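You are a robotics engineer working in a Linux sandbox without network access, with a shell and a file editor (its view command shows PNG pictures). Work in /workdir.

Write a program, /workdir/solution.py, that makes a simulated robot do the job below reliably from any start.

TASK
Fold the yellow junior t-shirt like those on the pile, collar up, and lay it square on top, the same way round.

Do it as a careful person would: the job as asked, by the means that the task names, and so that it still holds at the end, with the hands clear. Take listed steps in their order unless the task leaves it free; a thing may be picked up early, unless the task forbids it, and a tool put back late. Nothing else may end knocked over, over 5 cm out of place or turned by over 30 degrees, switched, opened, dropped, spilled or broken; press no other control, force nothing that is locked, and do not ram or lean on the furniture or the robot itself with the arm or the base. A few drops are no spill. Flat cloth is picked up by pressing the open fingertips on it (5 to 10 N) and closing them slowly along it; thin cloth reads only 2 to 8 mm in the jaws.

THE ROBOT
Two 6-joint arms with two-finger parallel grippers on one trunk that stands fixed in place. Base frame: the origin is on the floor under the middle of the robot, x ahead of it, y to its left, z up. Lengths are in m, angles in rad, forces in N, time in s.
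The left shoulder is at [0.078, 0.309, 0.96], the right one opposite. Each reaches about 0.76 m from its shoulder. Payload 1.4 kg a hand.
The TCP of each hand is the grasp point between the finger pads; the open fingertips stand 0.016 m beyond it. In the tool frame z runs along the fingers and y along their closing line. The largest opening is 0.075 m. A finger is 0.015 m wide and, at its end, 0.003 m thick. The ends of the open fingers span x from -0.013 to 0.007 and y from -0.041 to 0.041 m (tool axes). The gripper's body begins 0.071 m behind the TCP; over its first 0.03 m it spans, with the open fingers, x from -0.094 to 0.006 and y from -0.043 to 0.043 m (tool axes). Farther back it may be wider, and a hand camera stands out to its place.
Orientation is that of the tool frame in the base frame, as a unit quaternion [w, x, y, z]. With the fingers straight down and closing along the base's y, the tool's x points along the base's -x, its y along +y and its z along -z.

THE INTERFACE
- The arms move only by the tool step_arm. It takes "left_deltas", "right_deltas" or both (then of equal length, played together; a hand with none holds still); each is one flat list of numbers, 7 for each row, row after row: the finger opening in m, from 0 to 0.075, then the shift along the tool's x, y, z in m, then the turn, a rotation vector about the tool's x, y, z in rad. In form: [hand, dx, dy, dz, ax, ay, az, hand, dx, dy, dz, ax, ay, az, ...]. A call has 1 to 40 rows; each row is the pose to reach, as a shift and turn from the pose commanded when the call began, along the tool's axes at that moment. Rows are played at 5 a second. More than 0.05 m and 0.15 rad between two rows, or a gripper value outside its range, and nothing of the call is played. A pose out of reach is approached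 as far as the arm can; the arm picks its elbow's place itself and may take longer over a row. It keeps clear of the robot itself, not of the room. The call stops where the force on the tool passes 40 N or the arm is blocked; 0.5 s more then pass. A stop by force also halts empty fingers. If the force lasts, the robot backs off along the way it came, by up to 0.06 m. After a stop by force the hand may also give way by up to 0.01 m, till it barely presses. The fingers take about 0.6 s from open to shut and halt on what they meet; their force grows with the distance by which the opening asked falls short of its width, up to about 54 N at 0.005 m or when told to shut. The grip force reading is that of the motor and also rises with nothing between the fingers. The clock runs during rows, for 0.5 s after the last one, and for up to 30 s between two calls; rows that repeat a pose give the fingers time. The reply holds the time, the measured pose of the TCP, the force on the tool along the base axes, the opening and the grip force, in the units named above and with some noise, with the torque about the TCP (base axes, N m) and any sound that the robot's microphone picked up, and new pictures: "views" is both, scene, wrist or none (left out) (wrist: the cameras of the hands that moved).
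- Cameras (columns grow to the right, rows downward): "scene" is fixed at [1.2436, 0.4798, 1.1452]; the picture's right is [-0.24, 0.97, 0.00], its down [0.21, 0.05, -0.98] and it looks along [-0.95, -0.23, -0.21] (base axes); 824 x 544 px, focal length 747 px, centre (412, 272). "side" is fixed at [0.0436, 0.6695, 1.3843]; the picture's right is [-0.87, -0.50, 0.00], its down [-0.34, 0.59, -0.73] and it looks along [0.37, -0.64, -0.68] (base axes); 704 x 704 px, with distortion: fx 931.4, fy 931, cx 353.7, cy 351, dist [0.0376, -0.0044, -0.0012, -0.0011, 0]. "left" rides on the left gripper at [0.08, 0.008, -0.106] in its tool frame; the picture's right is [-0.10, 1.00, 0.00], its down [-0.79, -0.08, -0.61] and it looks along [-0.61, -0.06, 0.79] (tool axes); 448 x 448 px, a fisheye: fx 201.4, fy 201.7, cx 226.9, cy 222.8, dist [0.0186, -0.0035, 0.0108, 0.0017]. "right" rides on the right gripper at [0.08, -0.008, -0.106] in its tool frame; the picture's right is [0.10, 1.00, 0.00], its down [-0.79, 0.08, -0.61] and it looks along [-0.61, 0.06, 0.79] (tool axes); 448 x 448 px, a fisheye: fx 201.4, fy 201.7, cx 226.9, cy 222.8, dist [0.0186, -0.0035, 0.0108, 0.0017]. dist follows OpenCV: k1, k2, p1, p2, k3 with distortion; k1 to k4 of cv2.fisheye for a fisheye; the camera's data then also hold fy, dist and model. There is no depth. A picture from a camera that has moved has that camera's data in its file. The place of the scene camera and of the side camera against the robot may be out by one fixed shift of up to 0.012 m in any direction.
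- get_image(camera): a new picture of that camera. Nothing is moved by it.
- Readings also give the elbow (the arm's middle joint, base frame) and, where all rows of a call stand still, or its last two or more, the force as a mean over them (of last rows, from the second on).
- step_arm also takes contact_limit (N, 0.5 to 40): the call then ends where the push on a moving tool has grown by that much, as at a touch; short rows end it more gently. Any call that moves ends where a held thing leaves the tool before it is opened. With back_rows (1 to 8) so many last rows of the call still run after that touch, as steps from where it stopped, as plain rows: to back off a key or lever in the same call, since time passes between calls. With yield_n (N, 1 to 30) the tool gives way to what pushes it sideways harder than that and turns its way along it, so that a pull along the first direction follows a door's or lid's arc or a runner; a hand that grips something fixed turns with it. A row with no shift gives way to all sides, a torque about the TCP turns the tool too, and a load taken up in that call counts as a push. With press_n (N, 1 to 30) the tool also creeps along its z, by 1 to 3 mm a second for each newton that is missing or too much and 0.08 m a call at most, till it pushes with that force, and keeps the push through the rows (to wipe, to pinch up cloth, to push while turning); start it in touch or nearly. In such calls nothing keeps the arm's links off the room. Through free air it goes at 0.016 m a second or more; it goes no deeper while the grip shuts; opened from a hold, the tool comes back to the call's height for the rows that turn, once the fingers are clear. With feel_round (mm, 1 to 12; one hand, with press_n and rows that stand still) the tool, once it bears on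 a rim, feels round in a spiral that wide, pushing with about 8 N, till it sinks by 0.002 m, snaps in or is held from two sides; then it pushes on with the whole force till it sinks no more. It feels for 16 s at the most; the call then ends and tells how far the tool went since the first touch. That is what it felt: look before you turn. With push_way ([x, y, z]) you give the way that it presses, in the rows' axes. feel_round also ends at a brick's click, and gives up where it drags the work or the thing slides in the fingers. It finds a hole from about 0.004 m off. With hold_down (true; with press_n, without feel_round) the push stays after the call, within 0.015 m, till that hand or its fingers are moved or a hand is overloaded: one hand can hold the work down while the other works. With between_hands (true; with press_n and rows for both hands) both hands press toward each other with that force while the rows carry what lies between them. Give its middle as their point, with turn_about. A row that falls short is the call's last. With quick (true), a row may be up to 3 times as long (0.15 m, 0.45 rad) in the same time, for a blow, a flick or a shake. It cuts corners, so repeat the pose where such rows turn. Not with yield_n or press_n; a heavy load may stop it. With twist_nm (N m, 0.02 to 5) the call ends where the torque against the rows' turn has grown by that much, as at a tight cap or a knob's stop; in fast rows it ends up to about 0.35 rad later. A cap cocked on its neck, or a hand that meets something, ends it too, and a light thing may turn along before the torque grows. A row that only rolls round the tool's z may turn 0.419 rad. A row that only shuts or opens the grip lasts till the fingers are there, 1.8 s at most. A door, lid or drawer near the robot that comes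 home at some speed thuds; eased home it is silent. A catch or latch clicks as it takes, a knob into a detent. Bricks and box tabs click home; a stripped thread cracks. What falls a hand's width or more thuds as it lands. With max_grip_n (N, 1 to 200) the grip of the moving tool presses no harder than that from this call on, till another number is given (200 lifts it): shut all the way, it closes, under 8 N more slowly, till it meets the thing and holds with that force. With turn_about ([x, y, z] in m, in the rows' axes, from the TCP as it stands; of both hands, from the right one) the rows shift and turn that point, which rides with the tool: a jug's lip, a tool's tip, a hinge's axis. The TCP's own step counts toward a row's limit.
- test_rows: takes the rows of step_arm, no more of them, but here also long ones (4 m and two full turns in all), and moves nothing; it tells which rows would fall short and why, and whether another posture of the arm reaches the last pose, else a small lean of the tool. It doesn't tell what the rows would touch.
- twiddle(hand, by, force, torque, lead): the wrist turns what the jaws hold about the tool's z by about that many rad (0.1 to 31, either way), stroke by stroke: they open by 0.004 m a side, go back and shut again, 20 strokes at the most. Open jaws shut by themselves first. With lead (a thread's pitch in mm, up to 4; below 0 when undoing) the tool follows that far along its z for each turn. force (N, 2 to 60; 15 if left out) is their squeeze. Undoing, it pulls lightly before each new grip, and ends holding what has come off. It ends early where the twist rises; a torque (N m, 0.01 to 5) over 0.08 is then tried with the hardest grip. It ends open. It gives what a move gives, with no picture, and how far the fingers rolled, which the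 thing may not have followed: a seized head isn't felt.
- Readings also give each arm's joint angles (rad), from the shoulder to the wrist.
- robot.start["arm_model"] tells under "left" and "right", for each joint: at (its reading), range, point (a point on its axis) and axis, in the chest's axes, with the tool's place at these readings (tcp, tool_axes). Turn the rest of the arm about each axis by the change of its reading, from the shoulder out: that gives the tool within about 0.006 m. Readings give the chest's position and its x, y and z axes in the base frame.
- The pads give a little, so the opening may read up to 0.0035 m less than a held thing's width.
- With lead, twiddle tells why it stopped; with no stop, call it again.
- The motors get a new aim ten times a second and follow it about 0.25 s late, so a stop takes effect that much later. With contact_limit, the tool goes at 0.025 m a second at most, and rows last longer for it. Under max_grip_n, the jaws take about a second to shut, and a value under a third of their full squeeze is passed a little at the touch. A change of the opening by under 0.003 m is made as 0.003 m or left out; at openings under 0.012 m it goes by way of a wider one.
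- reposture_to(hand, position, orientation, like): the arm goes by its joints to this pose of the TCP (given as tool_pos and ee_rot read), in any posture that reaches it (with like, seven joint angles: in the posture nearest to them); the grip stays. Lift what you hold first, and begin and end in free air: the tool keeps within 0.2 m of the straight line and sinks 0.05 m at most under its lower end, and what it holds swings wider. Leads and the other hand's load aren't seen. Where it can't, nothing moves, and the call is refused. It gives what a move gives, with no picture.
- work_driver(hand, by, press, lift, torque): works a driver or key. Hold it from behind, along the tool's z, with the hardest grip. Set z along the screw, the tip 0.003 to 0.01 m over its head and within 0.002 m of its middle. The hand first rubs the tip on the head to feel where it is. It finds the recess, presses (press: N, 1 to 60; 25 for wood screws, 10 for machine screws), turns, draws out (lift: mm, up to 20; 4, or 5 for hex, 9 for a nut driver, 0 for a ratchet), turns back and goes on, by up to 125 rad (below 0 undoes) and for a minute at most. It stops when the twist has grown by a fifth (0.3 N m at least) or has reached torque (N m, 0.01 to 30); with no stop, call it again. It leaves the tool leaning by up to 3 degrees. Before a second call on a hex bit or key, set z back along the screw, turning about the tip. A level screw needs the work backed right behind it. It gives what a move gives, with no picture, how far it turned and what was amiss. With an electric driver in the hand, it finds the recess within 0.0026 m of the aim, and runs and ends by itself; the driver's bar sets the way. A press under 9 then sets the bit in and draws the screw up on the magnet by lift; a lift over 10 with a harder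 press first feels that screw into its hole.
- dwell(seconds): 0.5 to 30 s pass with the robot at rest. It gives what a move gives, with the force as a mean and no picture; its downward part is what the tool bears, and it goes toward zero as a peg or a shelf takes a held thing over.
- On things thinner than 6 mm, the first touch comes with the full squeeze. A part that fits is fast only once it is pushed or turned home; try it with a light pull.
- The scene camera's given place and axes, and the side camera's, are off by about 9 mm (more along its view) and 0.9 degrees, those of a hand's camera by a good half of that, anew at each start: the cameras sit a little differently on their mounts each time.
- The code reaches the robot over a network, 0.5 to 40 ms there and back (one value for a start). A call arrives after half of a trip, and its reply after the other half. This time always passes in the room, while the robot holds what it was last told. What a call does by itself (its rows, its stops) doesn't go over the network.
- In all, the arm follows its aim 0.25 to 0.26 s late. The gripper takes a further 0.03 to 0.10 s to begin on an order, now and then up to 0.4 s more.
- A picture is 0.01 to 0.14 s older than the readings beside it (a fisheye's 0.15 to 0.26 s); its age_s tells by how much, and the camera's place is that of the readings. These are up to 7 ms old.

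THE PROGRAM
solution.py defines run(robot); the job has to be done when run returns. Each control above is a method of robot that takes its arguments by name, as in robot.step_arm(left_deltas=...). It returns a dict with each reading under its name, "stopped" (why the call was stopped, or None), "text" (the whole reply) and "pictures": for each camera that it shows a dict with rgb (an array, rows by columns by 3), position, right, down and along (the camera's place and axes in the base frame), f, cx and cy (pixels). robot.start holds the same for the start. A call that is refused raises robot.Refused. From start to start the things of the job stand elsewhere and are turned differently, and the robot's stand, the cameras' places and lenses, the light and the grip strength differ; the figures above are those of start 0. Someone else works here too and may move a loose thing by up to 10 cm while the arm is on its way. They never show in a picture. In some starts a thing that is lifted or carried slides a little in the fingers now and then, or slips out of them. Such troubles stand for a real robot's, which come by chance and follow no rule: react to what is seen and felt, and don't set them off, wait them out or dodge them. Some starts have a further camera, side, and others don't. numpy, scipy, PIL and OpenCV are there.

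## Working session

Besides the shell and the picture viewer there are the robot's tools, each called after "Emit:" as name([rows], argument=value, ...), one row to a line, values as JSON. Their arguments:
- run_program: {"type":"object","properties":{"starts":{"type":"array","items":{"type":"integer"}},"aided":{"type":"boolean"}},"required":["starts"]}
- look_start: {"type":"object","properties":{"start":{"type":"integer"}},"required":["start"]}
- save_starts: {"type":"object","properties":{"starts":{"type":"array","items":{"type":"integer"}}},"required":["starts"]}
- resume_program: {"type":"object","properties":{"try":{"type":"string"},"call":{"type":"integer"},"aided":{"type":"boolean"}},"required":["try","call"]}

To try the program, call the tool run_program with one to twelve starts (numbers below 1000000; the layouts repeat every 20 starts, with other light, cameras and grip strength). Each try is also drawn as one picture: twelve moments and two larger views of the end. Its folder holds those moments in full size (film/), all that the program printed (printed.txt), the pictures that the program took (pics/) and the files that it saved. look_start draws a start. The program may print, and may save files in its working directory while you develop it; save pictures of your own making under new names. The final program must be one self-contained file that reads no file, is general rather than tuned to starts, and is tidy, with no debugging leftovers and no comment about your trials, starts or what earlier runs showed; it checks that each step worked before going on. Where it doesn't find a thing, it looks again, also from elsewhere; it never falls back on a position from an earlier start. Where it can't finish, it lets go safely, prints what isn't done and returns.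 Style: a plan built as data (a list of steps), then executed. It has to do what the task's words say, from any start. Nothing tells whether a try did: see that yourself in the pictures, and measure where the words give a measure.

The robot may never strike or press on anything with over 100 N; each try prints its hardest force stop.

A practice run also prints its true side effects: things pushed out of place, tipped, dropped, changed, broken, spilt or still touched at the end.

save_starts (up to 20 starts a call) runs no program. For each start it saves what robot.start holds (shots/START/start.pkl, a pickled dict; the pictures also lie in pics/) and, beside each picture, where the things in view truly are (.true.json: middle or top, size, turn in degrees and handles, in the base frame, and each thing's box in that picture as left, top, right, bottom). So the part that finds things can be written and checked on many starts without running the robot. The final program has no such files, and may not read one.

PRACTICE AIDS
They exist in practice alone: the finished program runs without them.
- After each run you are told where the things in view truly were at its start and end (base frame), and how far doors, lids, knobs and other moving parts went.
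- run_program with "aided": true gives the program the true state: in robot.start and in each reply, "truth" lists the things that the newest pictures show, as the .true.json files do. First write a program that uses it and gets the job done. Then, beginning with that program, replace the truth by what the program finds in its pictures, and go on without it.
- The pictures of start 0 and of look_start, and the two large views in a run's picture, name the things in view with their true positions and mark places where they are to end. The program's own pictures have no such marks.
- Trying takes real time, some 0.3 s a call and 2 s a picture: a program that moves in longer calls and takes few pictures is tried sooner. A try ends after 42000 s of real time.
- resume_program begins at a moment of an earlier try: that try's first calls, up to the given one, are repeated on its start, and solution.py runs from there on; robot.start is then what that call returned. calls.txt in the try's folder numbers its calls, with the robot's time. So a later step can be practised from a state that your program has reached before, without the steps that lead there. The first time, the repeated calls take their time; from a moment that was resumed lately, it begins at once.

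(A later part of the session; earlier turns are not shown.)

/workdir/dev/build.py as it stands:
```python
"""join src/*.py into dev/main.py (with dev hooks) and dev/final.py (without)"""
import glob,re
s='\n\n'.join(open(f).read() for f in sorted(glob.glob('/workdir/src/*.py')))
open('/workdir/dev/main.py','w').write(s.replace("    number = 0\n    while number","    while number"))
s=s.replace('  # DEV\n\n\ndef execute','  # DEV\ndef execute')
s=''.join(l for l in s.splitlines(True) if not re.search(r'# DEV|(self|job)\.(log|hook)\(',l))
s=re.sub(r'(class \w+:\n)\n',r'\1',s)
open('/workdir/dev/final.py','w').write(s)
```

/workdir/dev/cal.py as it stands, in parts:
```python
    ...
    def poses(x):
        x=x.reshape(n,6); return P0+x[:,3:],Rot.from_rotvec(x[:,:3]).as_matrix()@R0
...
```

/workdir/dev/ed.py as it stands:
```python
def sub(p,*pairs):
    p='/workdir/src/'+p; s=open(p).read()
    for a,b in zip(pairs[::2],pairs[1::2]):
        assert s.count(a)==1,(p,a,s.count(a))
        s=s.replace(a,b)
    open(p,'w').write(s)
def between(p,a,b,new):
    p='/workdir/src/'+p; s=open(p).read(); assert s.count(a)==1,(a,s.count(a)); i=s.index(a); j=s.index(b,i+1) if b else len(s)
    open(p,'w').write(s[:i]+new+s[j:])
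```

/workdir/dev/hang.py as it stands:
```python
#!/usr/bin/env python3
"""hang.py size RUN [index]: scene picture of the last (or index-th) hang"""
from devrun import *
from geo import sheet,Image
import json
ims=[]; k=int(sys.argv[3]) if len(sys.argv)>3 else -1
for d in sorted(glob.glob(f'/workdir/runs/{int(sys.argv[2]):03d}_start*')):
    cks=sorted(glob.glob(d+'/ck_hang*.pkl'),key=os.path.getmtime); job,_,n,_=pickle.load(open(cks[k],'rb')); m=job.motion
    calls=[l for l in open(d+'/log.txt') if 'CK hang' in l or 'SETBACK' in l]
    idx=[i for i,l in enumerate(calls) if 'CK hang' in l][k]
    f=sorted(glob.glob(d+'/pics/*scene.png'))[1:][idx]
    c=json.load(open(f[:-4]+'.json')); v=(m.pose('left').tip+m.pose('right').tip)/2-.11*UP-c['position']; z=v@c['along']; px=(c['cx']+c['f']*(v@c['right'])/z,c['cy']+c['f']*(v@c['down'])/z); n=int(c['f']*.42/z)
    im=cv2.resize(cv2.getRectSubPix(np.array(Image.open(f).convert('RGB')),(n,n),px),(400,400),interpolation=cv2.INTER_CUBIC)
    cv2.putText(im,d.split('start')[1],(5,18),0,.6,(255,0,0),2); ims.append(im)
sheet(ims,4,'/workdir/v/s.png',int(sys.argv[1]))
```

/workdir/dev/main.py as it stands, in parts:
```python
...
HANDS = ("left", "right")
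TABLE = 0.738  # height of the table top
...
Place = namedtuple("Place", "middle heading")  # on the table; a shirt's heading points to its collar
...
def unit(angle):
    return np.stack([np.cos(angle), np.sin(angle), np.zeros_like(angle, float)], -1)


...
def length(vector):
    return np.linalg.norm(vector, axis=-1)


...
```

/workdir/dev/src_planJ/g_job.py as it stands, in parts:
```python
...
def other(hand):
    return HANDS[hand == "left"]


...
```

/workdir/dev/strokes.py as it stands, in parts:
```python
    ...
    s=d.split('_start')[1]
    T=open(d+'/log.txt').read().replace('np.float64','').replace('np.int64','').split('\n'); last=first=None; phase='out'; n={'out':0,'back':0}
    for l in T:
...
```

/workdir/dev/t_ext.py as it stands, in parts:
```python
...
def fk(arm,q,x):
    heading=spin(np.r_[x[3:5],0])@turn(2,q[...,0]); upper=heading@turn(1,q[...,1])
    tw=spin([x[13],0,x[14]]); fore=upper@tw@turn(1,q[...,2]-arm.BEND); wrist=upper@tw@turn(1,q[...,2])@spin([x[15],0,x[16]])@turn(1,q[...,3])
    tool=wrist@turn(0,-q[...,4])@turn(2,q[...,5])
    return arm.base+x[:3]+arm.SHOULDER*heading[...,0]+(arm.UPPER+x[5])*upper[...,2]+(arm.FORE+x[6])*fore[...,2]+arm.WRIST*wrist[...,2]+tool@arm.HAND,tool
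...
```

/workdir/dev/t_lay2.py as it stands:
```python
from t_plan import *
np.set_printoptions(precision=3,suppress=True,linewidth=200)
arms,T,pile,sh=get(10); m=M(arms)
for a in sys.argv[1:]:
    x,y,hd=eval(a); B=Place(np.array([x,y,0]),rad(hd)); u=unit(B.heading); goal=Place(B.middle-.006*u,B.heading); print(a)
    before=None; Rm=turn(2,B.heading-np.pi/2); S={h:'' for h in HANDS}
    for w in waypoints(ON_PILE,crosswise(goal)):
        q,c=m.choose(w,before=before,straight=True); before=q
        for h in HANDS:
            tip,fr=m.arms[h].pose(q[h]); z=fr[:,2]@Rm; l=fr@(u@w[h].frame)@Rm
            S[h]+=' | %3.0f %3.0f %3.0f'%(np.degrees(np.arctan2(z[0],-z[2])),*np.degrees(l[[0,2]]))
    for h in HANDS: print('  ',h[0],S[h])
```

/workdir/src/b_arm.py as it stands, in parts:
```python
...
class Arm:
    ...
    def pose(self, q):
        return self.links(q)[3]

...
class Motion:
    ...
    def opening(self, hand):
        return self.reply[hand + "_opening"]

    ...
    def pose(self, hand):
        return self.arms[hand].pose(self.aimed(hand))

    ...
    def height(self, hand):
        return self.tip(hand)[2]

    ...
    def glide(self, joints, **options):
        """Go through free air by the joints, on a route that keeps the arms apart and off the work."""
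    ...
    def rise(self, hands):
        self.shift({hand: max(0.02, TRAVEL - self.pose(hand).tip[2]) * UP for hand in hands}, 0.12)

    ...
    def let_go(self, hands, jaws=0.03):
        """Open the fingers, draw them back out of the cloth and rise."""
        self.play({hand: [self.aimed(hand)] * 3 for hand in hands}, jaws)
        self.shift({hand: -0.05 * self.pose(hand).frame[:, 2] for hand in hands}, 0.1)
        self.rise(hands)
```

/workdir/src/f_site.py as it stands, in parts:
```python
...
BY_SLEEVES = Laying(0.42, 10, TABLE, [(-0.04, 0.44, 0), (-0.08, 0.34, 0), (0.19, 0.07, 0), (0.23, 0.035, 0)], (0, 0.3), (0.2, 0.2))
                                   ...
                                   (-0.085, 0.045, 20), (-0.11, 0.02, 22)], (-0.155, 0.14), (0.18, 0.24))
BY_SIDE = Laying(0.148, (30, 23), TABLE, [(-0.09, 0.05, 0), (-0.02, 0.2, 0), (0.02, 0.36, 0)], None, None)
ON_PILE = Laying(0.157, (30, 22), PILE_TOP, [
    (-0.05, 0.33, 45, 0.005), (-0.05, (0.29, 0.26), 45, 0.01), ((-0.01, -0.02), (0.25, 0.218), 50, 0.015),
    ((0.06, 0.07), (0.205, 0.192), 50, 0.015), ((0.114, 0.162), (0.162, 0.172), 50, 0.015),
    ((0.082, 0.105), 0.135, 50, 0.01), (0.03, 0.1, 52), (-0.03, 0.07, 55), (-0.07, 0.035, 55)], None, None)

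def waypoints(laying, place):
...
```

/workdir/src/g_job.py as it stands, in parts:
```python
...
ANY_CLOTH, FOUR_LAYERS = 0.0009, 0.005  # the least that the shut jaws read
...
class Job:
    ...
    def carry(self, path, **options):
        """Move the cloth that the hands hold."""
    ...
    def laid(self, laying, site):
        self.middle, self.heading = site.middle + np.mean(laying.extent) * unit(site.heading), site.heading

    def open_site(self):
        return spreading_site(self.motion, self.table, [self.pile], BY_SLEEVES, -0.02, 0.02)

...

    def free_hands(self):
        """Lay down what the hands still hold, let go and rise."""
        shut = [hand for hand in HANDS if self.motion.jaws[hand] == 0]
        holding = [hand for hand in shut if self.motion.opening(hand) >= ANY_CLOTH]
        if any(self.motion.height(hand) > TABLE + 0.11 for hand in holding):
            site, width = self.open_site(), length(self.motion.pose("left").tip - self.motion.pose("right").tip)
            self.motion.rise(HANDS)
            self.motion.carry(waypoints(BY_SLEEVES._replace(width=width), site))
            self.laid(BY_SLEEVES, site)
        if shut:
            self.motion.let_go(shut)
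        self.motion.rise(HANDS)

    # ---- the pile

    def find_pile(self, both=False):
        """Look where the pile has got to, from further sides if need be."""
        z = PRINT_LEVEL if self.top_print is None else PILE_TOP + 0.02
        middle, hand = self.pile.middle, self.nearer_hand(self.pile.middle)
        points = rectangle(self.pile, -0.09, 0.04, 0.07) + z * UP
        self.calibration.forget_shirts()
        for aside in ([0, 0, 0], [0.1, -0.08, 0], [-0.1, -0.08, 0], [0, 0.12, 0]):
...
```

```bash
cd /workdir/dev; cat > /tmp/e3.py <<'E'
from ed import *
sub('f_site.py','(0.02, 0.36, 0)]','(0.02, 0.39, 0)]','(-0.05, 0.33, 45, 0.005)','(-0.05, 0.345, 45, 0.005)','(-0.07, 0.035, 55)]','((-0.064, -0.067), 0.035, 55)]')
between('g_job.py','    def free_hands(self):','    # ---- the pile','''    def free_hands(self):
        """Lay down what the hands still hold, let go and rise. One hand alone draws the cloth out across the robot's front."""
        shut = [hand for hand in HANDS if self.motion.jaws[hand] == 0]
        holding = [hand for hand in shut if self.motion.opening(hand) >= ANY_CLOTH]
        if any(self.motion.height(hand) > TABLE + 0.11 for hand in holding):
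            site, width = self.open_site(), length(self.motion.pose("left").tip - self.motion.pose("right").tip)
            self.motion.rise(HANDS)
            if len(holding) == 1:
                way, width = site.heading + (np.pi / 2 if "left" in holding else -np.pi / 2), 0
                site = Place(site.middle + 0.1 * unit(site.heading) - 0.08 * unit(way), way)
                self.motion.glide({other(holding[0]): self.arms[other(holding[0])].parked})
            path = waypoints(BY_SLEEVES._replace(width=width), site)
            self.motion.carry([{hand: poses[hand] for hand in holding} for poses in path])
            self.laid(BY_SLEEVES._replace(extent=(0.08,)) if len(holding) == 1 else BY_SLEEVES, site)
        if shut:
            self.motion.let_go(shut)
        self.motion.rise(HANDS)

''')
E
PYTHONPATH=. python3 /tmp/e3.py; python3 build.py; python3 t_lay2.py .61,-.16,100 .58,-.2,100 .43,-.28,70 .40,.30,100; cat ../solution.py; cp -r ../src src_096
```

```text
.61,-.16,100
   l  |  57   0  -1 |  49   0  -3 |  50   0   0 |  54   0  -3 |  59   0  -5 |  50  -0   0 |  48   0   3 |  47   0   6 |  51   0   3
   r  |  45   0   0 |  37   0   0 |  38   0   0 |  50   0  -0 |  66   0  -0 |  50   0  -0 |  40   0   1 |  39   0   1 |  39   0   1
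.58,-.2,100
   l  |  61   1  -5 |  49   0  -3 |  50  -0   0 |  54   0  -3 |  59   0  -5 |  50   0  -0 |  48   0   3 |  48   0   6 |  51   0   3
   r  |  45   0  -0 |  37   0   1 |  38   0   1 |  46   0   0 |  58   0  -1 |  46   0   0 |  41   0   1 |  40   0   2 |  44   0   2
.43,-.28,70
   l  |  49   0  -2 |  41   0   2 |  42   0   4 |  50   0  -0 |  59   0  -4 |  50   0  -0 |  43   0   4 |  40   0   0 |  40   0   1
   r  |  45   0  -0 |  37  -0  -2 |  42  -0  -2 |  46  -0  -1 |  50   0   0 |  46  -0  -1 |  44  -0  -1 |  47  -0  -2 |  38  -1  -4
.40,.30,100
   l  |  45  -7  -6 |  41  -8  -7 |  42  -4  -4 |  42  -0  -1 |  42  -0  -1 |  42  -0  -1 |  44  -0  -0 |  47  -3  -3 |  40  -5   2
   r  |  64  -1   7 |  49  -0   3 |  50   0   0 |  61   0  -1 |  84  -4  19 |  65  -0   2 |  52   0   0 |  51  -0  -3 |  51  -0  -3
import sys; sys.path.insert(0,'/workdir/dev')
from devrun import *
def run(robot):
    job,_=start(robot); go(job)
```

```bash
cd /workdir/dev; PYTHONPATH=. python3 -c "
from ed import *
sub('g_job.py','self.laid(BY_SLEEVES._replace(extent=(0.08,)) if len(holding) == 1 else BY_SLEEVES, site)','self.laid(BY_SLEEVES, site)')"; python3 build.py
```

```text
(no output)
```

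Emit:
run_program(starts=[200,220,204,224,206,226,218,238,210,214,203,216], aided=true)

```text
start 200: the program ran to its end; ended at 99 s after 25 calls; force stops 0; side effects: none; picture: runs/096_start200/film.png
truly, at the start (base frame, m): yellow junior t-shirt middle [0.365, 0.343, 0.77], its own corners (two of the hem, then the upper outer ends) [[0.351, 0.309, 0.742], [0.389, 0.337, 0.742], [0.456, 0.342, 0.741], [0.277, 0.381, 0.741]], the middle of its top edge [0.379, 0.406, 0.741], 21% lying open; folded yellow t-shirt middle [0.538, 0.168, 0.792], turned -35.0 degrees; folded yellow t-shirt middle [0.534, 0.172, 0.771], turned -33.0 degrees; folded yellow t-shirt middle [0.542, 0.174, 0.75], turned -36.0 degrees
truly, at the end (base frame, m): yellow junior t-shirt middle [0.365, 0.343, 0.77], its own corners (two of the hem, then the upper outer ends) [[0.351, 0.309, 0.742], [0.389, 0.337, 0.742], [0.456, 0.342, 0.741], [0.277, 0.381, 0.741]], the middle of its top edge [0.379, 0.406, 0.741], 21% lying open; folded yellow t-shirt middle [0.538, 0.168, 0.792], turned -35.0 degrees; folded yellow t-shirt middle [0.534, 0.172, 0.771], turned -33.0 degrees; folded yellow t-shirt middle [0.542, 0.174, 0.75], turned -36.0 degrees
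Could not open the shirt out: the hands cannot reach the shirt
Could not open the shirt out: the hands cannot reach the shirt
Could not open the shirt out: the hands cannot reach the shirt
Could not open the shirt out: the hands cannot reach the shirt
Not done: open the shirt out; spread the shirt flat; slide the pile to where both hands reach it; fold the shirt in half; fold its sides under and lay it on the pile; pat the folded shirt even

start 220: the program ran to its end; ended at 99 s after 25 calls; force stops 0; side effects: none; picture: runs/096_start220/film.png
truly, at the start (base frame, m): yellow junior t-shirt middle [0.365, 0.343, 0.77], its own corners (two of the hem, then the upper outer ends) [[0.351, 0.309, 0.742], [0.389, 0.337, 0.742], [0.456, 0.342, 0.741], [0.277, 0.381, 0.741]], the middle of its top edge [0.379, 0.406, 0.741], 21% lying open; folded yellow t-shirt middle [0.538, 0.168, 0.792], turned -35.0 degrees; folded yellow t-shirt middle [0.534, 0.172, 0.771], turned -33.0 degrees; folded yellow t-shirt middle [0.542, 0.174, 0.75], turned -36.0 degrees
truly, at the end (base frame, m): yellow junior t-shirt middle [0.365, 0.343, 0.77], its own corners (two of the hem, then the upper outer ends) [[0.351, 0.309, 0.742], [0.389, 0.337, 0.742], [0.456, 0.342, 0.741], [0.277, 0.381, 0.741]], the middle of its top edge [0.379, 0.406, 0.741], 21% lying open; folded yellow t-shirt middle [0.538, 0.168, 0.792], turned -35.0 degrees; folded yellow t-shirt middle [0.534, 0.172, 0.771], turned -33.0 degrees; folded yellow t-shirt middle [0.542, 0.174, 0.75], turned -36.0 degrees
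Could not open the shirt out: the hands cannot reach the shirt
Could not open the shirt out: the hands cannot reach the shirt
Could not open the shirt out: the hands cannot reach the shirt
Could not open the shirt out: the hands cannot reach the shirt
Not done: open the shirt out; spread the shirt flat; slide the pile to where both hands reach it; fold the shirt in half; fold its sides under and lay it on the pile; pat the folded shirt even

start 204: the program ran to its end; ended at 443 s after 209 calls; force stops 0; side effects: none; picture: runs/096_start204/film.png
truly, at the start (base frame, m): yellow junior t-shirt middle [0.45, 0.074, 0.77], its own corners (two of the hem, then the upper outer ends) [[0.423, 0.049, 0.742], [0.469, 0.059, 0.742], [0.532, 0.033, 0.741], [0.387, 0.146, 0.741]], the middle of its top edge [0.49, 0.125, 0.741], 20% lying open
truly, at the end (base frame, m): yellow junior t-shirt middle [0.693, -0.086, 0.814], its own corners (two of the hem, then the upper outer ends) [[0.721, -0.007, 0.805], [0.772, -0.05, 0.812], [0.709, -0.039, 0.807], [0.74, -0.092, 0.812]], the middle of its top edge [0.762, 0.013, 0.801], 30% lying open; folded yellow t-shirt middle [0.691, -0.085, 0.792], turned -39.0 degrees; folded yellow t-shirt middle [0.69, -0.081, 0.771], turned -38.0 degrees; folded yellow t-shirt middle [0.694, -0.079, 0.75], turned -37.0 degrees
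The shirt lies folded on the pile.

start 224: the program ran to its end; ended at 423 s after 202 calls; force stops 0; side effects: none; picture: runs/096_start224/film.png
truly, at the start (base frame, m): yellow junior t-shirt middle [0.45, 0.074, 0.77], its own corners (two of the hem, then the upper outer ends) [[0.423, 0.049, 0.742], [0.469, 0.059, 0.742], [0.532, 0.033, 0.741], [0.387, 0.146, 0.741]], the middle of its top edge [0.49, 0.125, 0.741], 20% lying open
truly, at the end (base frame, m): yellow junior t-shirt middle [0.69, -0.089, 0.814], its own corners (two of the hem, then the upper outer ends) [[0.718, -0.012, 0.809], [0.776, -0.053, 0.813], [0.731, -0.048, 0.803], [0.747, -0.085, 0.815]], the middle of its top edge [0.757, -0.003, 0.804], 30% lying open; folded yellow t-shirt middle [0.691, -0.085, 0.792], turned -39.0 degrees; folded yellow t-shirt middle [0.69, -0.081, 0.771], turned -38.0 degrees; folded yellow t-shirt middle [0.695, -0.081, 0.75], turned -38.0 degrees
The shirt lies folded on the pile.

start 206: the program ran to its end; ended at 429 s after 200 calls; force stops 0; side effects: none; picture: runs/096_start206/film.png
truly, at the start (base frame, m): yellow junior t-shirt middle [0.441, 0.092, 0.77], its own corners (two of the hem, then the upper outer ends) [[0.41, 0.074, 0.742], [0.457, 0.073, 0.742], [0.513, 0.035, 0.741], [0.395, 0.176, 0.741]], the middle of its top edge [0.491, 0.134, 0.741], 21% lying open
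truly, at the end (base frame, m): yellow junior t-shirt middle [0.691, 0.01, 0.814], its own corners (two of the hem, then the upper outer ends) [[0.744, 0.091, 0.806], [0.78, 0.017, 0.809], [0.728, 0.032, 0.803], [0.746, 0.016, 0.814]], the middle of its top edge [0.786, 0.068, 0.804], 31% lying open; folded yellow t-shirt middle [0.691, 0.011, 0.792], turned -57.0 degrees; folded yellow t-shirt middle [0.696, 0.005, 0.771], turned -56.0 degrees; folded yellow t-shirt middle [0.702, 0.004, 0.75], turned -56.0 degrees
The shirt lies folded on the pile.

start 226: the program ran to its end; ended at 457 s after 214 calls; force stops 0; side effects: none; picture: runs/096_start226/film.png
truly, at the start (base frame, m): yellow junior t-shirt middle [0.441, 0.092, 0.77], its own corners (two of the hem, then the upper outer ends) [[0.41, 0.074, 0.742], [0.457, 0.073, 0.742], [0.513, 0.035, 0.741], [0.395, 0.176, 0.741]], the middle of its top edge [0.491, 0.134, 0.741], 21% lying open
truly, at the end (base frame, m): yellow junior t-shirt middle [0.687, 0.008, 0.815], its own corners (two of the hem, then the upper outer ends) [[0.728, 0.089, 0.808], [0.748, 0.039, 0.814], [0.732, 0.028, 0.803], [0.749, 0.023, 0.82]], the middle of its top edge [0.789, 0.049, 0.804], 29% lying open; folded yellow t-shirt middle [0.686, 0.007, 0.792], turned -56.0 degrees; folded yellow t-shirt middle [0.692, 0.001, 0.771], turned -55.0 degrees; folded yellow t-shirt middle [0.698, -0.001, 0.75], turned -56.0 degrees
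The shirt lies folded on the pile.

start 218: the program ran to its end; ended at 465 s after 202 calls; force stops 0; side effects: none; picture: runs/096_start218/film.png
truly, at the start (base frame, m): yellow junior t-shirt middle [0.371, 0.094, 0.77], its own corners (two of the hem, then the upper outer ends) [[0.343, 0.07, 0.742], [0.39, 0.079, 0.742], [0.452, 0.052, 0.741], [0.31, 0.168, 0.741]], the middle of its top edge [0.412, 0.145, 0.741], 21% lying open; folded yellow t-shirt middle [0.639, -0.129, 0.792], turned -19.0 degrees; folded yellow t-shirt middle [0.642, -0.133, 0.771], turned -18.0 degrees; folded yellow t-shirt middle [0.649, -0.129, 0.75], turned -21.0 degrees
truly, at the end (base frame, m): yellow junior t-shirt middle [0.643, -0.114, 0.815], its own corners (two of the hem, then the upper outer ends) [[0.639, -0.034, 0.809], [0.699, -0.054, 0.804], [0.639, -0.073, 0.803], [0.689, -0.083, 0.823]], the middle of its top edge [0.687, -0.017, 0.804], 28% lying open; folded yellow t-shirt middle [0.634, -0.115, 0.792], turned -18.0 degrees; folded yellow t-shirt middle [0.637, -0.12, 0.771], turned -17.0 degrees; folded yellow t-shirt middle [0.642, -0.121, 0.75], turned -17.0 degrees
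The shirt lies folded on the pile.

start 238: the program ran to its end; ended at 314 s after 113 calls; force stops 0; side effects: none; picture: runs/096_start238/film.png
truly, at the start (base frame, m): yellow junior t-shirt middle [0.371, 0.094, 0.77], its own corners (two of the hem, then the upper outer ends) [[0.343, 0.07, 0.742], [0.39, 0.079, 0.742], [0.452, 0.052, 0.741], [0.31, 0.168, 0.741]], the middle of its top edge [0.412, 0.145, 0.741], 21% lying open; folded yellow t-shirt middle [0.639, -0.129, 0.792], turned -19.0 degrees; folded yellow t-shirt middle [0.642, -0.133, 0.771], turned -18.0 degrees; folded yellow t-shirt middle [0.649, -0.129, 0.75], turned -21.0 degrees
truly, at the end (base frame, m): yellow junior t-shirt middle [0.642, -0.12, 0.814], its own corners (two of the hem, then the upper outer ends) [[0.617, -0.034, 0.806], [0.712, -0.064, 0.807], [0.655, -0.036, 0.803], [0.681, -0.106, 0.812]], the middle of its top edge [0.664, -0.024, 0.811], 30% lying open; folded yellow t-shirt middle [0.64, -0.125, 0.792], turned -17.0 degrees; folded yellow t-shirt middle [0.642, -0.13, 0.771], turned -16.0 degrees; folded yellow t-shirt middle [0.648, -0.127, 0.75], turned -17.0 degrees
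The shirt lies folded on the pile.

start 210: the program ran to its end; ended at 441 s after 196 calls; force stops 0; side effects: none; picture: runs/096_start210/film.png
truly, at the start (base frame, m): yellow junior t-shirt middle [0.37, -0.038, 0.77], its own corners (two of the hem, then the upper outer ends) [[0.334, -0.039, 0.742], [0.374, -0.062, 0.742], [0.405, -0.123, 0.741], [0.371, 0.057, 0.741]], the middle of its top edge [0.434, -0.027, 0.741], 20% lying open; folded yellow t-shirt middle [0.43, -0.311, 0.792], turned -92.0 degrees; folded yellow t-shirt middle [0.429, -0.311, 0.771], turned -91.0 degrees; folded yellow t-shirt middle [0.434, -0.319, 0.75], turned -93.0 degrees
truly, at the end (base frame, m): yellow junior t-shirt middle [0.434, -0.308, 0.815], its own corners (two of the hem, then the upper outer ends) [[0.514, -0.268, 0.814], [0.503, -0.301, 0.813], [0.475, -0.314, 0.803], [0.48, -0.279, 0.816]], the middle of its top edge [0.551, -0.318, 0.8], 29% lying open; folded yellow t-shirt middle [0.43, -0.312, 0.792], turned -97.0 degrees; folded yellow t-shirt middle [0.43, -0.317, 0.771], turned -96.0 degrees; folded yellow t-shirt middle [0.433, -0.32, 0.75], turned -96.0 degrees
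Could not slide the pile to where both hands reach it: a move ended early (out of reach)
The shirt lies folded on the pile.

start 214: the program ran to its end; ended at 588 s after 290 calls; force stops 0; side effects: none; picture: runs/096_start214/film.png
truly, at the start (base frame, m): yellow junior t-shirt middle [0.286, -0.206, 0.77], its own corners (two of the hem, then the upper outer ends) [[0.251, -0.215, 0.742], [0.297, -0.229, 0.742], [0.34, -0.281, 0.741], [0.265, -0.113, 0.741]], the middle of its top edge [0.346, -0.18, 0.741], 21% lying open; folded yellow t-shirt middle [0.291, -0.421, 0.792], turned -77.0 degrees; folded yellow t-shirt middle [0.29, -0.417, 0.771], turned -76.0 degrees; folded yellow t-shirt middle [0.298, -0.42, 0.75], turned -79.0 degrees
truly, at the end (base frame, m): yellow junior t-shirt middle [0.291, -0.398, 0.814], its own corners (two of the hem, then the upper outer ends) [[0.33, -0.36, 0.82], [0.332, -0.4, 0.813], [0.337, -0.378, 0.803], [0.327, -0.361, 0.818]], the middle of its top edge [0.413, -0.372, 0.792], 31% lying open; folded yellow t-shirt middle [0.292, -0.403, 0.792], turned -75.0 degrees; folded yellow t-shirt middle [0.294, -0.4, 0.771], turned -74.0 degrees; folded yellow t-shirt middle [0.295, -0.401, 0.75], turned -70.0 degrees
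The shirt lies folded on the pile.

start 203: the program ran to its end; ended at 733 s after 327 calls; force stops 0; side effects: none; picture: runs/096_start203/film.png
truly, at the start (base frame, m): yellow junior t-shirt middle [0.59, -0.16, 0.77], its own corners (two of the hem, then the upper outer ends) [[0.555, -0.171, 0.742], [0.601, -0.181, 0.742], [0.648, -0.231, 0.741], [0.563, -0.068, 0.741]], the middle of its top edge [0.648, -0.13, 0.741], 21% lying open; folded yellow t-shirt middle [0.514, -0.533, 0.792], turned -102.0 degrees; folded yellow t-shirt middle [0.512, -0.54, 0.771], turned -101.0 degrees; folded yellow t-shirt middle [0.517, -0.545, 0.75], turned -103.0 degrees
truly, at the end (base frame, m): yellow junior t-shirt middle [0.53, -0.529, 0.813], its own corners (two of the hem, then the upper outer ends) [[0.611, -0.533, 0.804], [0.61, -0.582, 0.805], [0.57, -0.525, 0.803], [0.543, -0.579, 0.813]], the middle of its top edge [0.636, -0.545, 0.802], 28% lying open; folded yellow t-shirt middle [0.524, -0.527, 0.792], turned -103.0 degrees; folded yellow t-shirt middle [0.523, -0.533, 0.771], turned -102.0 degrees; folded yellow t-shirt middle [0.527, -0.537, 0.75], turned -103.0 degrees
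Could not fold the shirt in half: the print does not show
Could not fold the shirt in half: the print does not show
Could not fold the shirt in half: the print does not show
The shirt lies folded on the pile.

start 216: the program ran to its end; ended at 355 s after 155 calls; force stops 0; side effects: none; picture: runs/096_start216/film.png
truly, at the start (base frame, m): yellow junior t-shirt middle [0.409, -0.032, 0.77], its own corners (two of the hem, then the upper outer ends) [[0.375, -0.045, 0.742], [0.421, -0.053, 0.742], [0.47, -0.1, 0.741], [0.378, 0.058, 0.741]], the middle of its top edge [0.466, 0.0, 0.741], 21% lying open; folded yellow t-shirt middle [0.485, -0.338, 0.792], turned -94.0 degrees; folded yellow t-shirt middle [0.484, -0.34, 0.771], turned -92.0 degrees; folded yellow t-shirt middle [0.49, -0.347, 0.75], turned -95.0 degrees
truly, at the end (base frame, m): yellow junior t-shirt middle [0.493, -0.344, 0.814], its own corners (two of the hem, then the upper outer ends) [[0.584, -0.31, 0.804], [0.586, -0.364, 0.803], [0.528, -0.328, 0.808], [0.514, -0.391, 0.812]], the middle of its top edge [0.605, -0.328, 0.803], 28% lying open; folded yellow t-shirt middle [0.492, -0.345, 0.792], turned -87.0 degrees; folded yellow t-shirt middle [0.494, -0.342, 0.771], turned -86.0 degrees; folded yellow t-shirt middle [0.499, -0.346, 0.75], turned -86.0 degrees; junior price sign middle [0.85, -0.47, 0.805], turned -90.0 degrees
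The shirt lies folded on the pile.
```

```bash
cd /workdir/dev; rm -f ../v/s.png; python3 laid.py l 400 96 2>&1 | cut -c1-250
```

```text
096_start203 mid [7, -1, 11] size None yaw None corners [[102, 93, 10], [-99, 89, 10], [-83, -79, 13], [115, -97, 14]] top 0.832
096_start204 mid [0, -2, 11] size None yaw None corners [[110, 96, 9], [-100, 91, 16], [-97, -91, 15], [117, -96, 8]] top 0.834
096_start206 mid [-1, -1, 12] size None yaw None corners [[104, 101, 2], [-97, 92, 20], [-114, -79, 23], [96, -112, 12]] top 0.836
096_start210 mid [4, 5, 13] size None yaw None corners [[104, 82, 25], [-94, 95, 10], [-101, -58, 18], [122, -89, 1]] top 0.835
096_start214 mid [0, 5, 12] size None yaw None corners [[116, 91, -1], [-108, 94, 17], [-112, -72, 15], [112, -88, 6]] top 0.832
096_start216 mid [1, 1, 12] size None yaw None corners [[104, 95, 14], [-98, 92, 13], [-100, -75, 22], [109, -94, 14]] top 0.829
096_start218 mid [4, -8, 13] size None yaw None corners [[115, 86, 11], [-98, 84, 20], [-102, -80, 17], [87, -107, 8]] top 0.845
096_start224 mid [-4, -1, 12] size None yaw None corners [[106, 92, 15], [-100, 93, 11], [-115, -65, 22], [101, -105, 9]] top 0.834
096_start226 mid [1, 0, 13] size None yaw None corners [[108, 99, 2], [-103, 86, 17], [-97, -81, 18], [112, -77, 3]] top 0.84
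096_start238 mid [5, -1, 12] size None yaw None corners [[101, 102, 6], [-104, 88, 22], [-95, -82, 20], [127, -98, 5]] top 0.84
```

View /workdir/v/s.png

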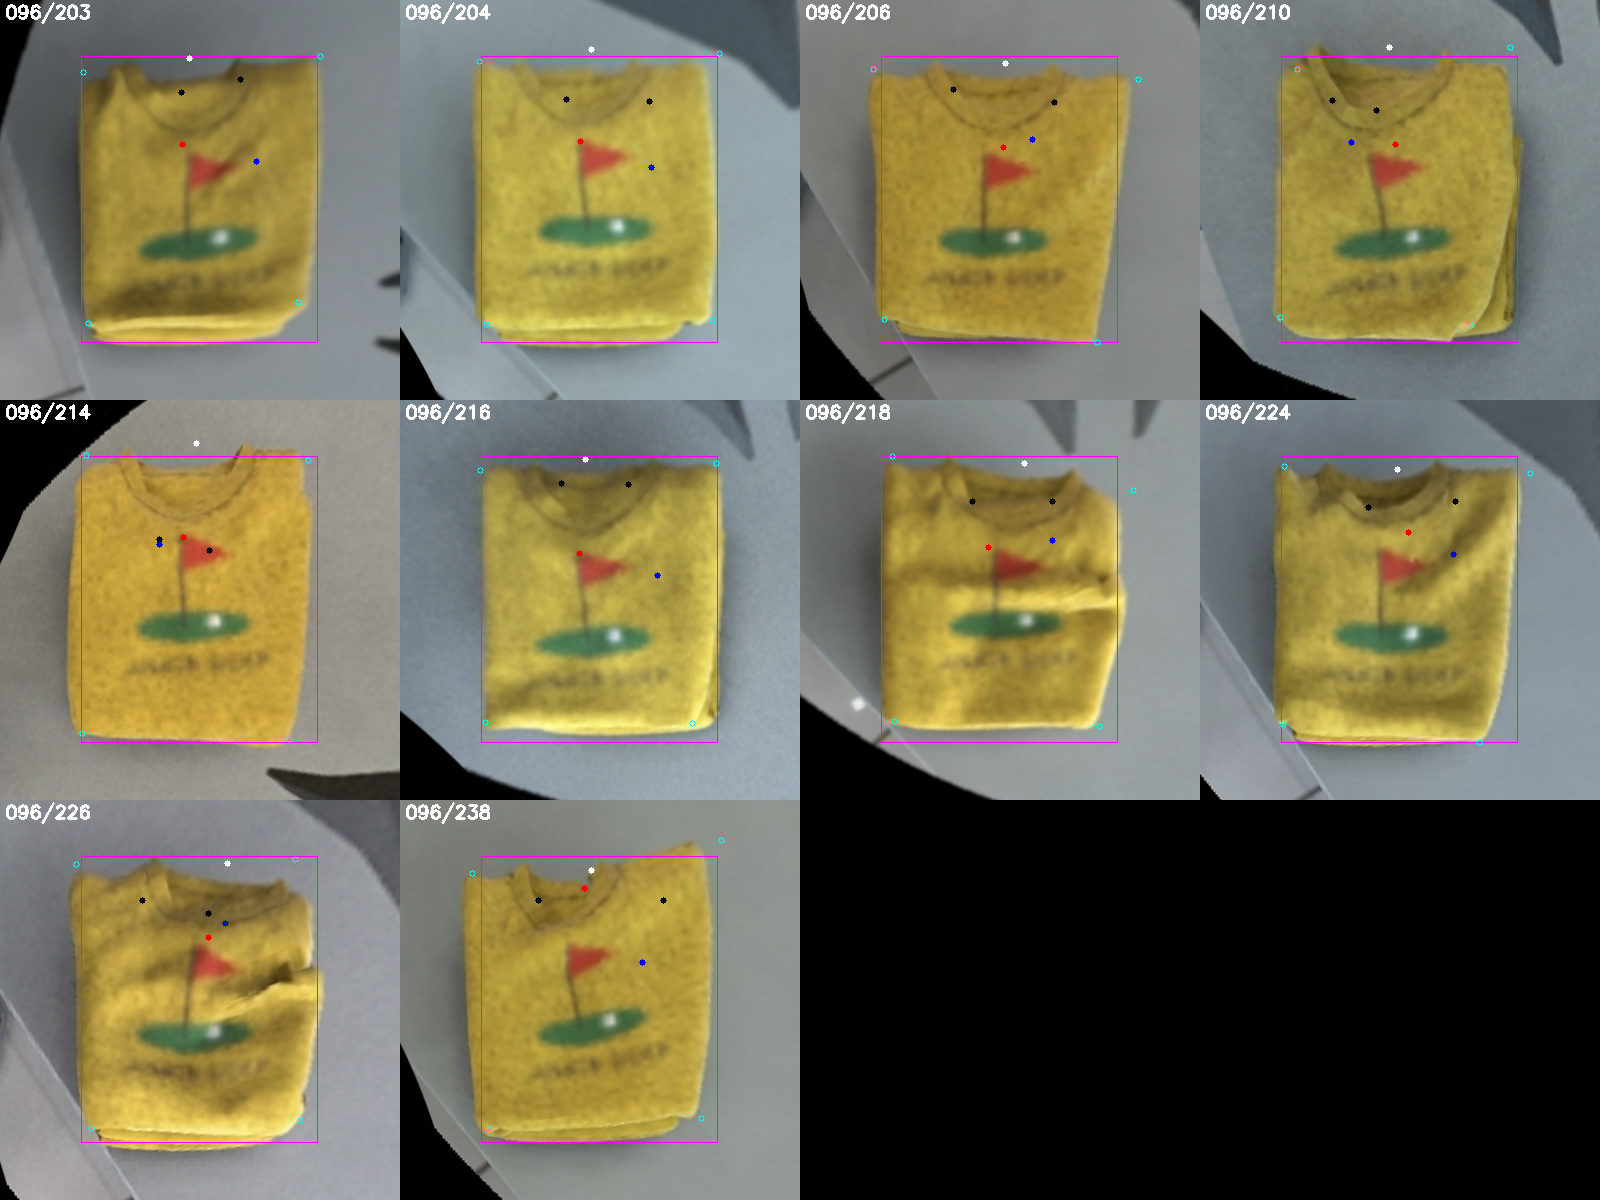

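```bash
cd /workdir/dev; rm -rf ../runs/096_start2[02]0/ck_hang*; sed -i "s/    cks=sorted(glob.glob(d+'\/ck_hang\*.pkl'),key=os.path.getmtime); job/    if not glob.glob(d+'\/ck_hang*.pkl'): continue\n    cks=sorted(glob.glob(d+'\/ck_hang*.pkl'),key=os.path.getmtime); job/" hang.py; rm -f ../v/s.png; python3 hang.py 400 96; cd ..; for d in runs/096_start*; do echo $(basename $d) $(grep -h "took" $d/log.txt | tr -d ' \n' | sed 's/took/ /g') strokes $(grep -c "stroke " $d/log.txt) drags $(grep -c "dragged" $d/log.txt) pats $(grep -c "    pat" $d/log.txt) $(grep -hE "^   half|^   edge" $d/log.txt | sed 's/np.float64//g; s/Place(middle=array//; s/heading=//' | sed -E 's/([0-9]\.[0-9]{3})[0-9]+/\1/g'); done
```

```text
096_start200 strokes 0 drags 0 pats 0
096_start203 [0.0036,0.0039] [0.0039,0.0028] [0.0039,0.0028] [0.0031,0.0022] [0.0031,0.0034] [0.0028,0.0022] [0.0042,0.0031] [0.0031,0.0036] [0.0034,0.0022] [0.007,0.0062] strokes 8 drags 0 pats 9 half ([ 0.509, -0.003, 0. ]), (0.955)) -0.115 0.110 ((-0.115), (0.110)) 1.0 edge -0.114
096_start204 [0.0034,0.0048] [0.0022,0.0036] [0.0032,0.0016] [0.0062,0.006] strokes 5 drags 2 pats 4 half ([0.419, 0.174, 0. ]), (0.974)) -0.122 0.108 ((-0.122), (0.108)) 1.0 edge -0.122
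096_start206 [0.0033,0.0036] [0.0026,0.0026] [0.0036,0.0026] [0.0059,0.0059] strokes 4 drags 3 pats 5 half ([0.404, 0.162, 0. ]), (0.948)) -0.123 0.104 ((-0.123), (0.104)) 1.0 edge -0.123
096_start210 [0.0035,0.0045] [0.0019,0.0032] [0.0022,0.0022] [0.007,0.0064] strokes 5 drags 0 pats 6 half ([0.463, 0.044, 0. ]), (0.953)) -0.123 0.115 ((-0.123), (0.115)) 1.0 edge -0.122
096_start214 [0.003,0.0049] [0.003,0.003] [0.0023,0.0023] [0.0061,0.0061] strokes 12 drags 0 pats 10 half ([0.481, 0.049, 0. ]), (0.987)) -0.136 0.108 ((-0.136), (0.108)) 1.0 edge -0.135
096_start216 [0.0039,0.0039] [0.0031,0.0031] [0.0031,0.0031] [0.0062,0.0065] strokes 5 drags 0 pats 2 half ([0.475, 0.067, 0. ]), (0.983)) -0.119 0.110 ((-0.119), (0.110)) 1.0 edge -0.117
096_start218 [0.0041,0.0045] [0.0031,0.0034] [0.0036,0.0028] [0.0063,0.0071] strokes 7 drags 0 pats 6 half ([0.473, 0.177, 0. ]), (0.987)) -0.128 0.111 ((-0.128), (0.111)) 1.0 edge -0.127
096_start220 strokes 0 drags 0 pats 0
096_start224 [0.0034,0.0044] [0.0021,0.0034] [0.0031,0.0026] [0.0065,0.0073] strokes 5 drags 2 pats 4 half ([0.413, 0.169, 0. ]), (0.991)) -0.126 0.109 ((-0.127), (0.109)) 1.0 edge -0.126
096_start226 [0.0033,0.004] [0.004,0.0026] [0.0029,0.0026] [0.0062,0.0073] strokes 4 drags 3 pats 8 half ([0.407, 0.169, 0. ]), (1.008)) -0.128 0.109 ((-0.134), (0.109)) 1.0 edge -0.128
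096_start238 [0.0043,0.0045] [0.0032,0.0038] [0.0032,0.0029] [0.0067,0.0076] strokes 2 drags 0 pats 3 half ([0.461, 0.173, 0. ]), (0.954)) -0.125 0.110 ((-0.125), (0.110)) 1.0 edge -0.124
```

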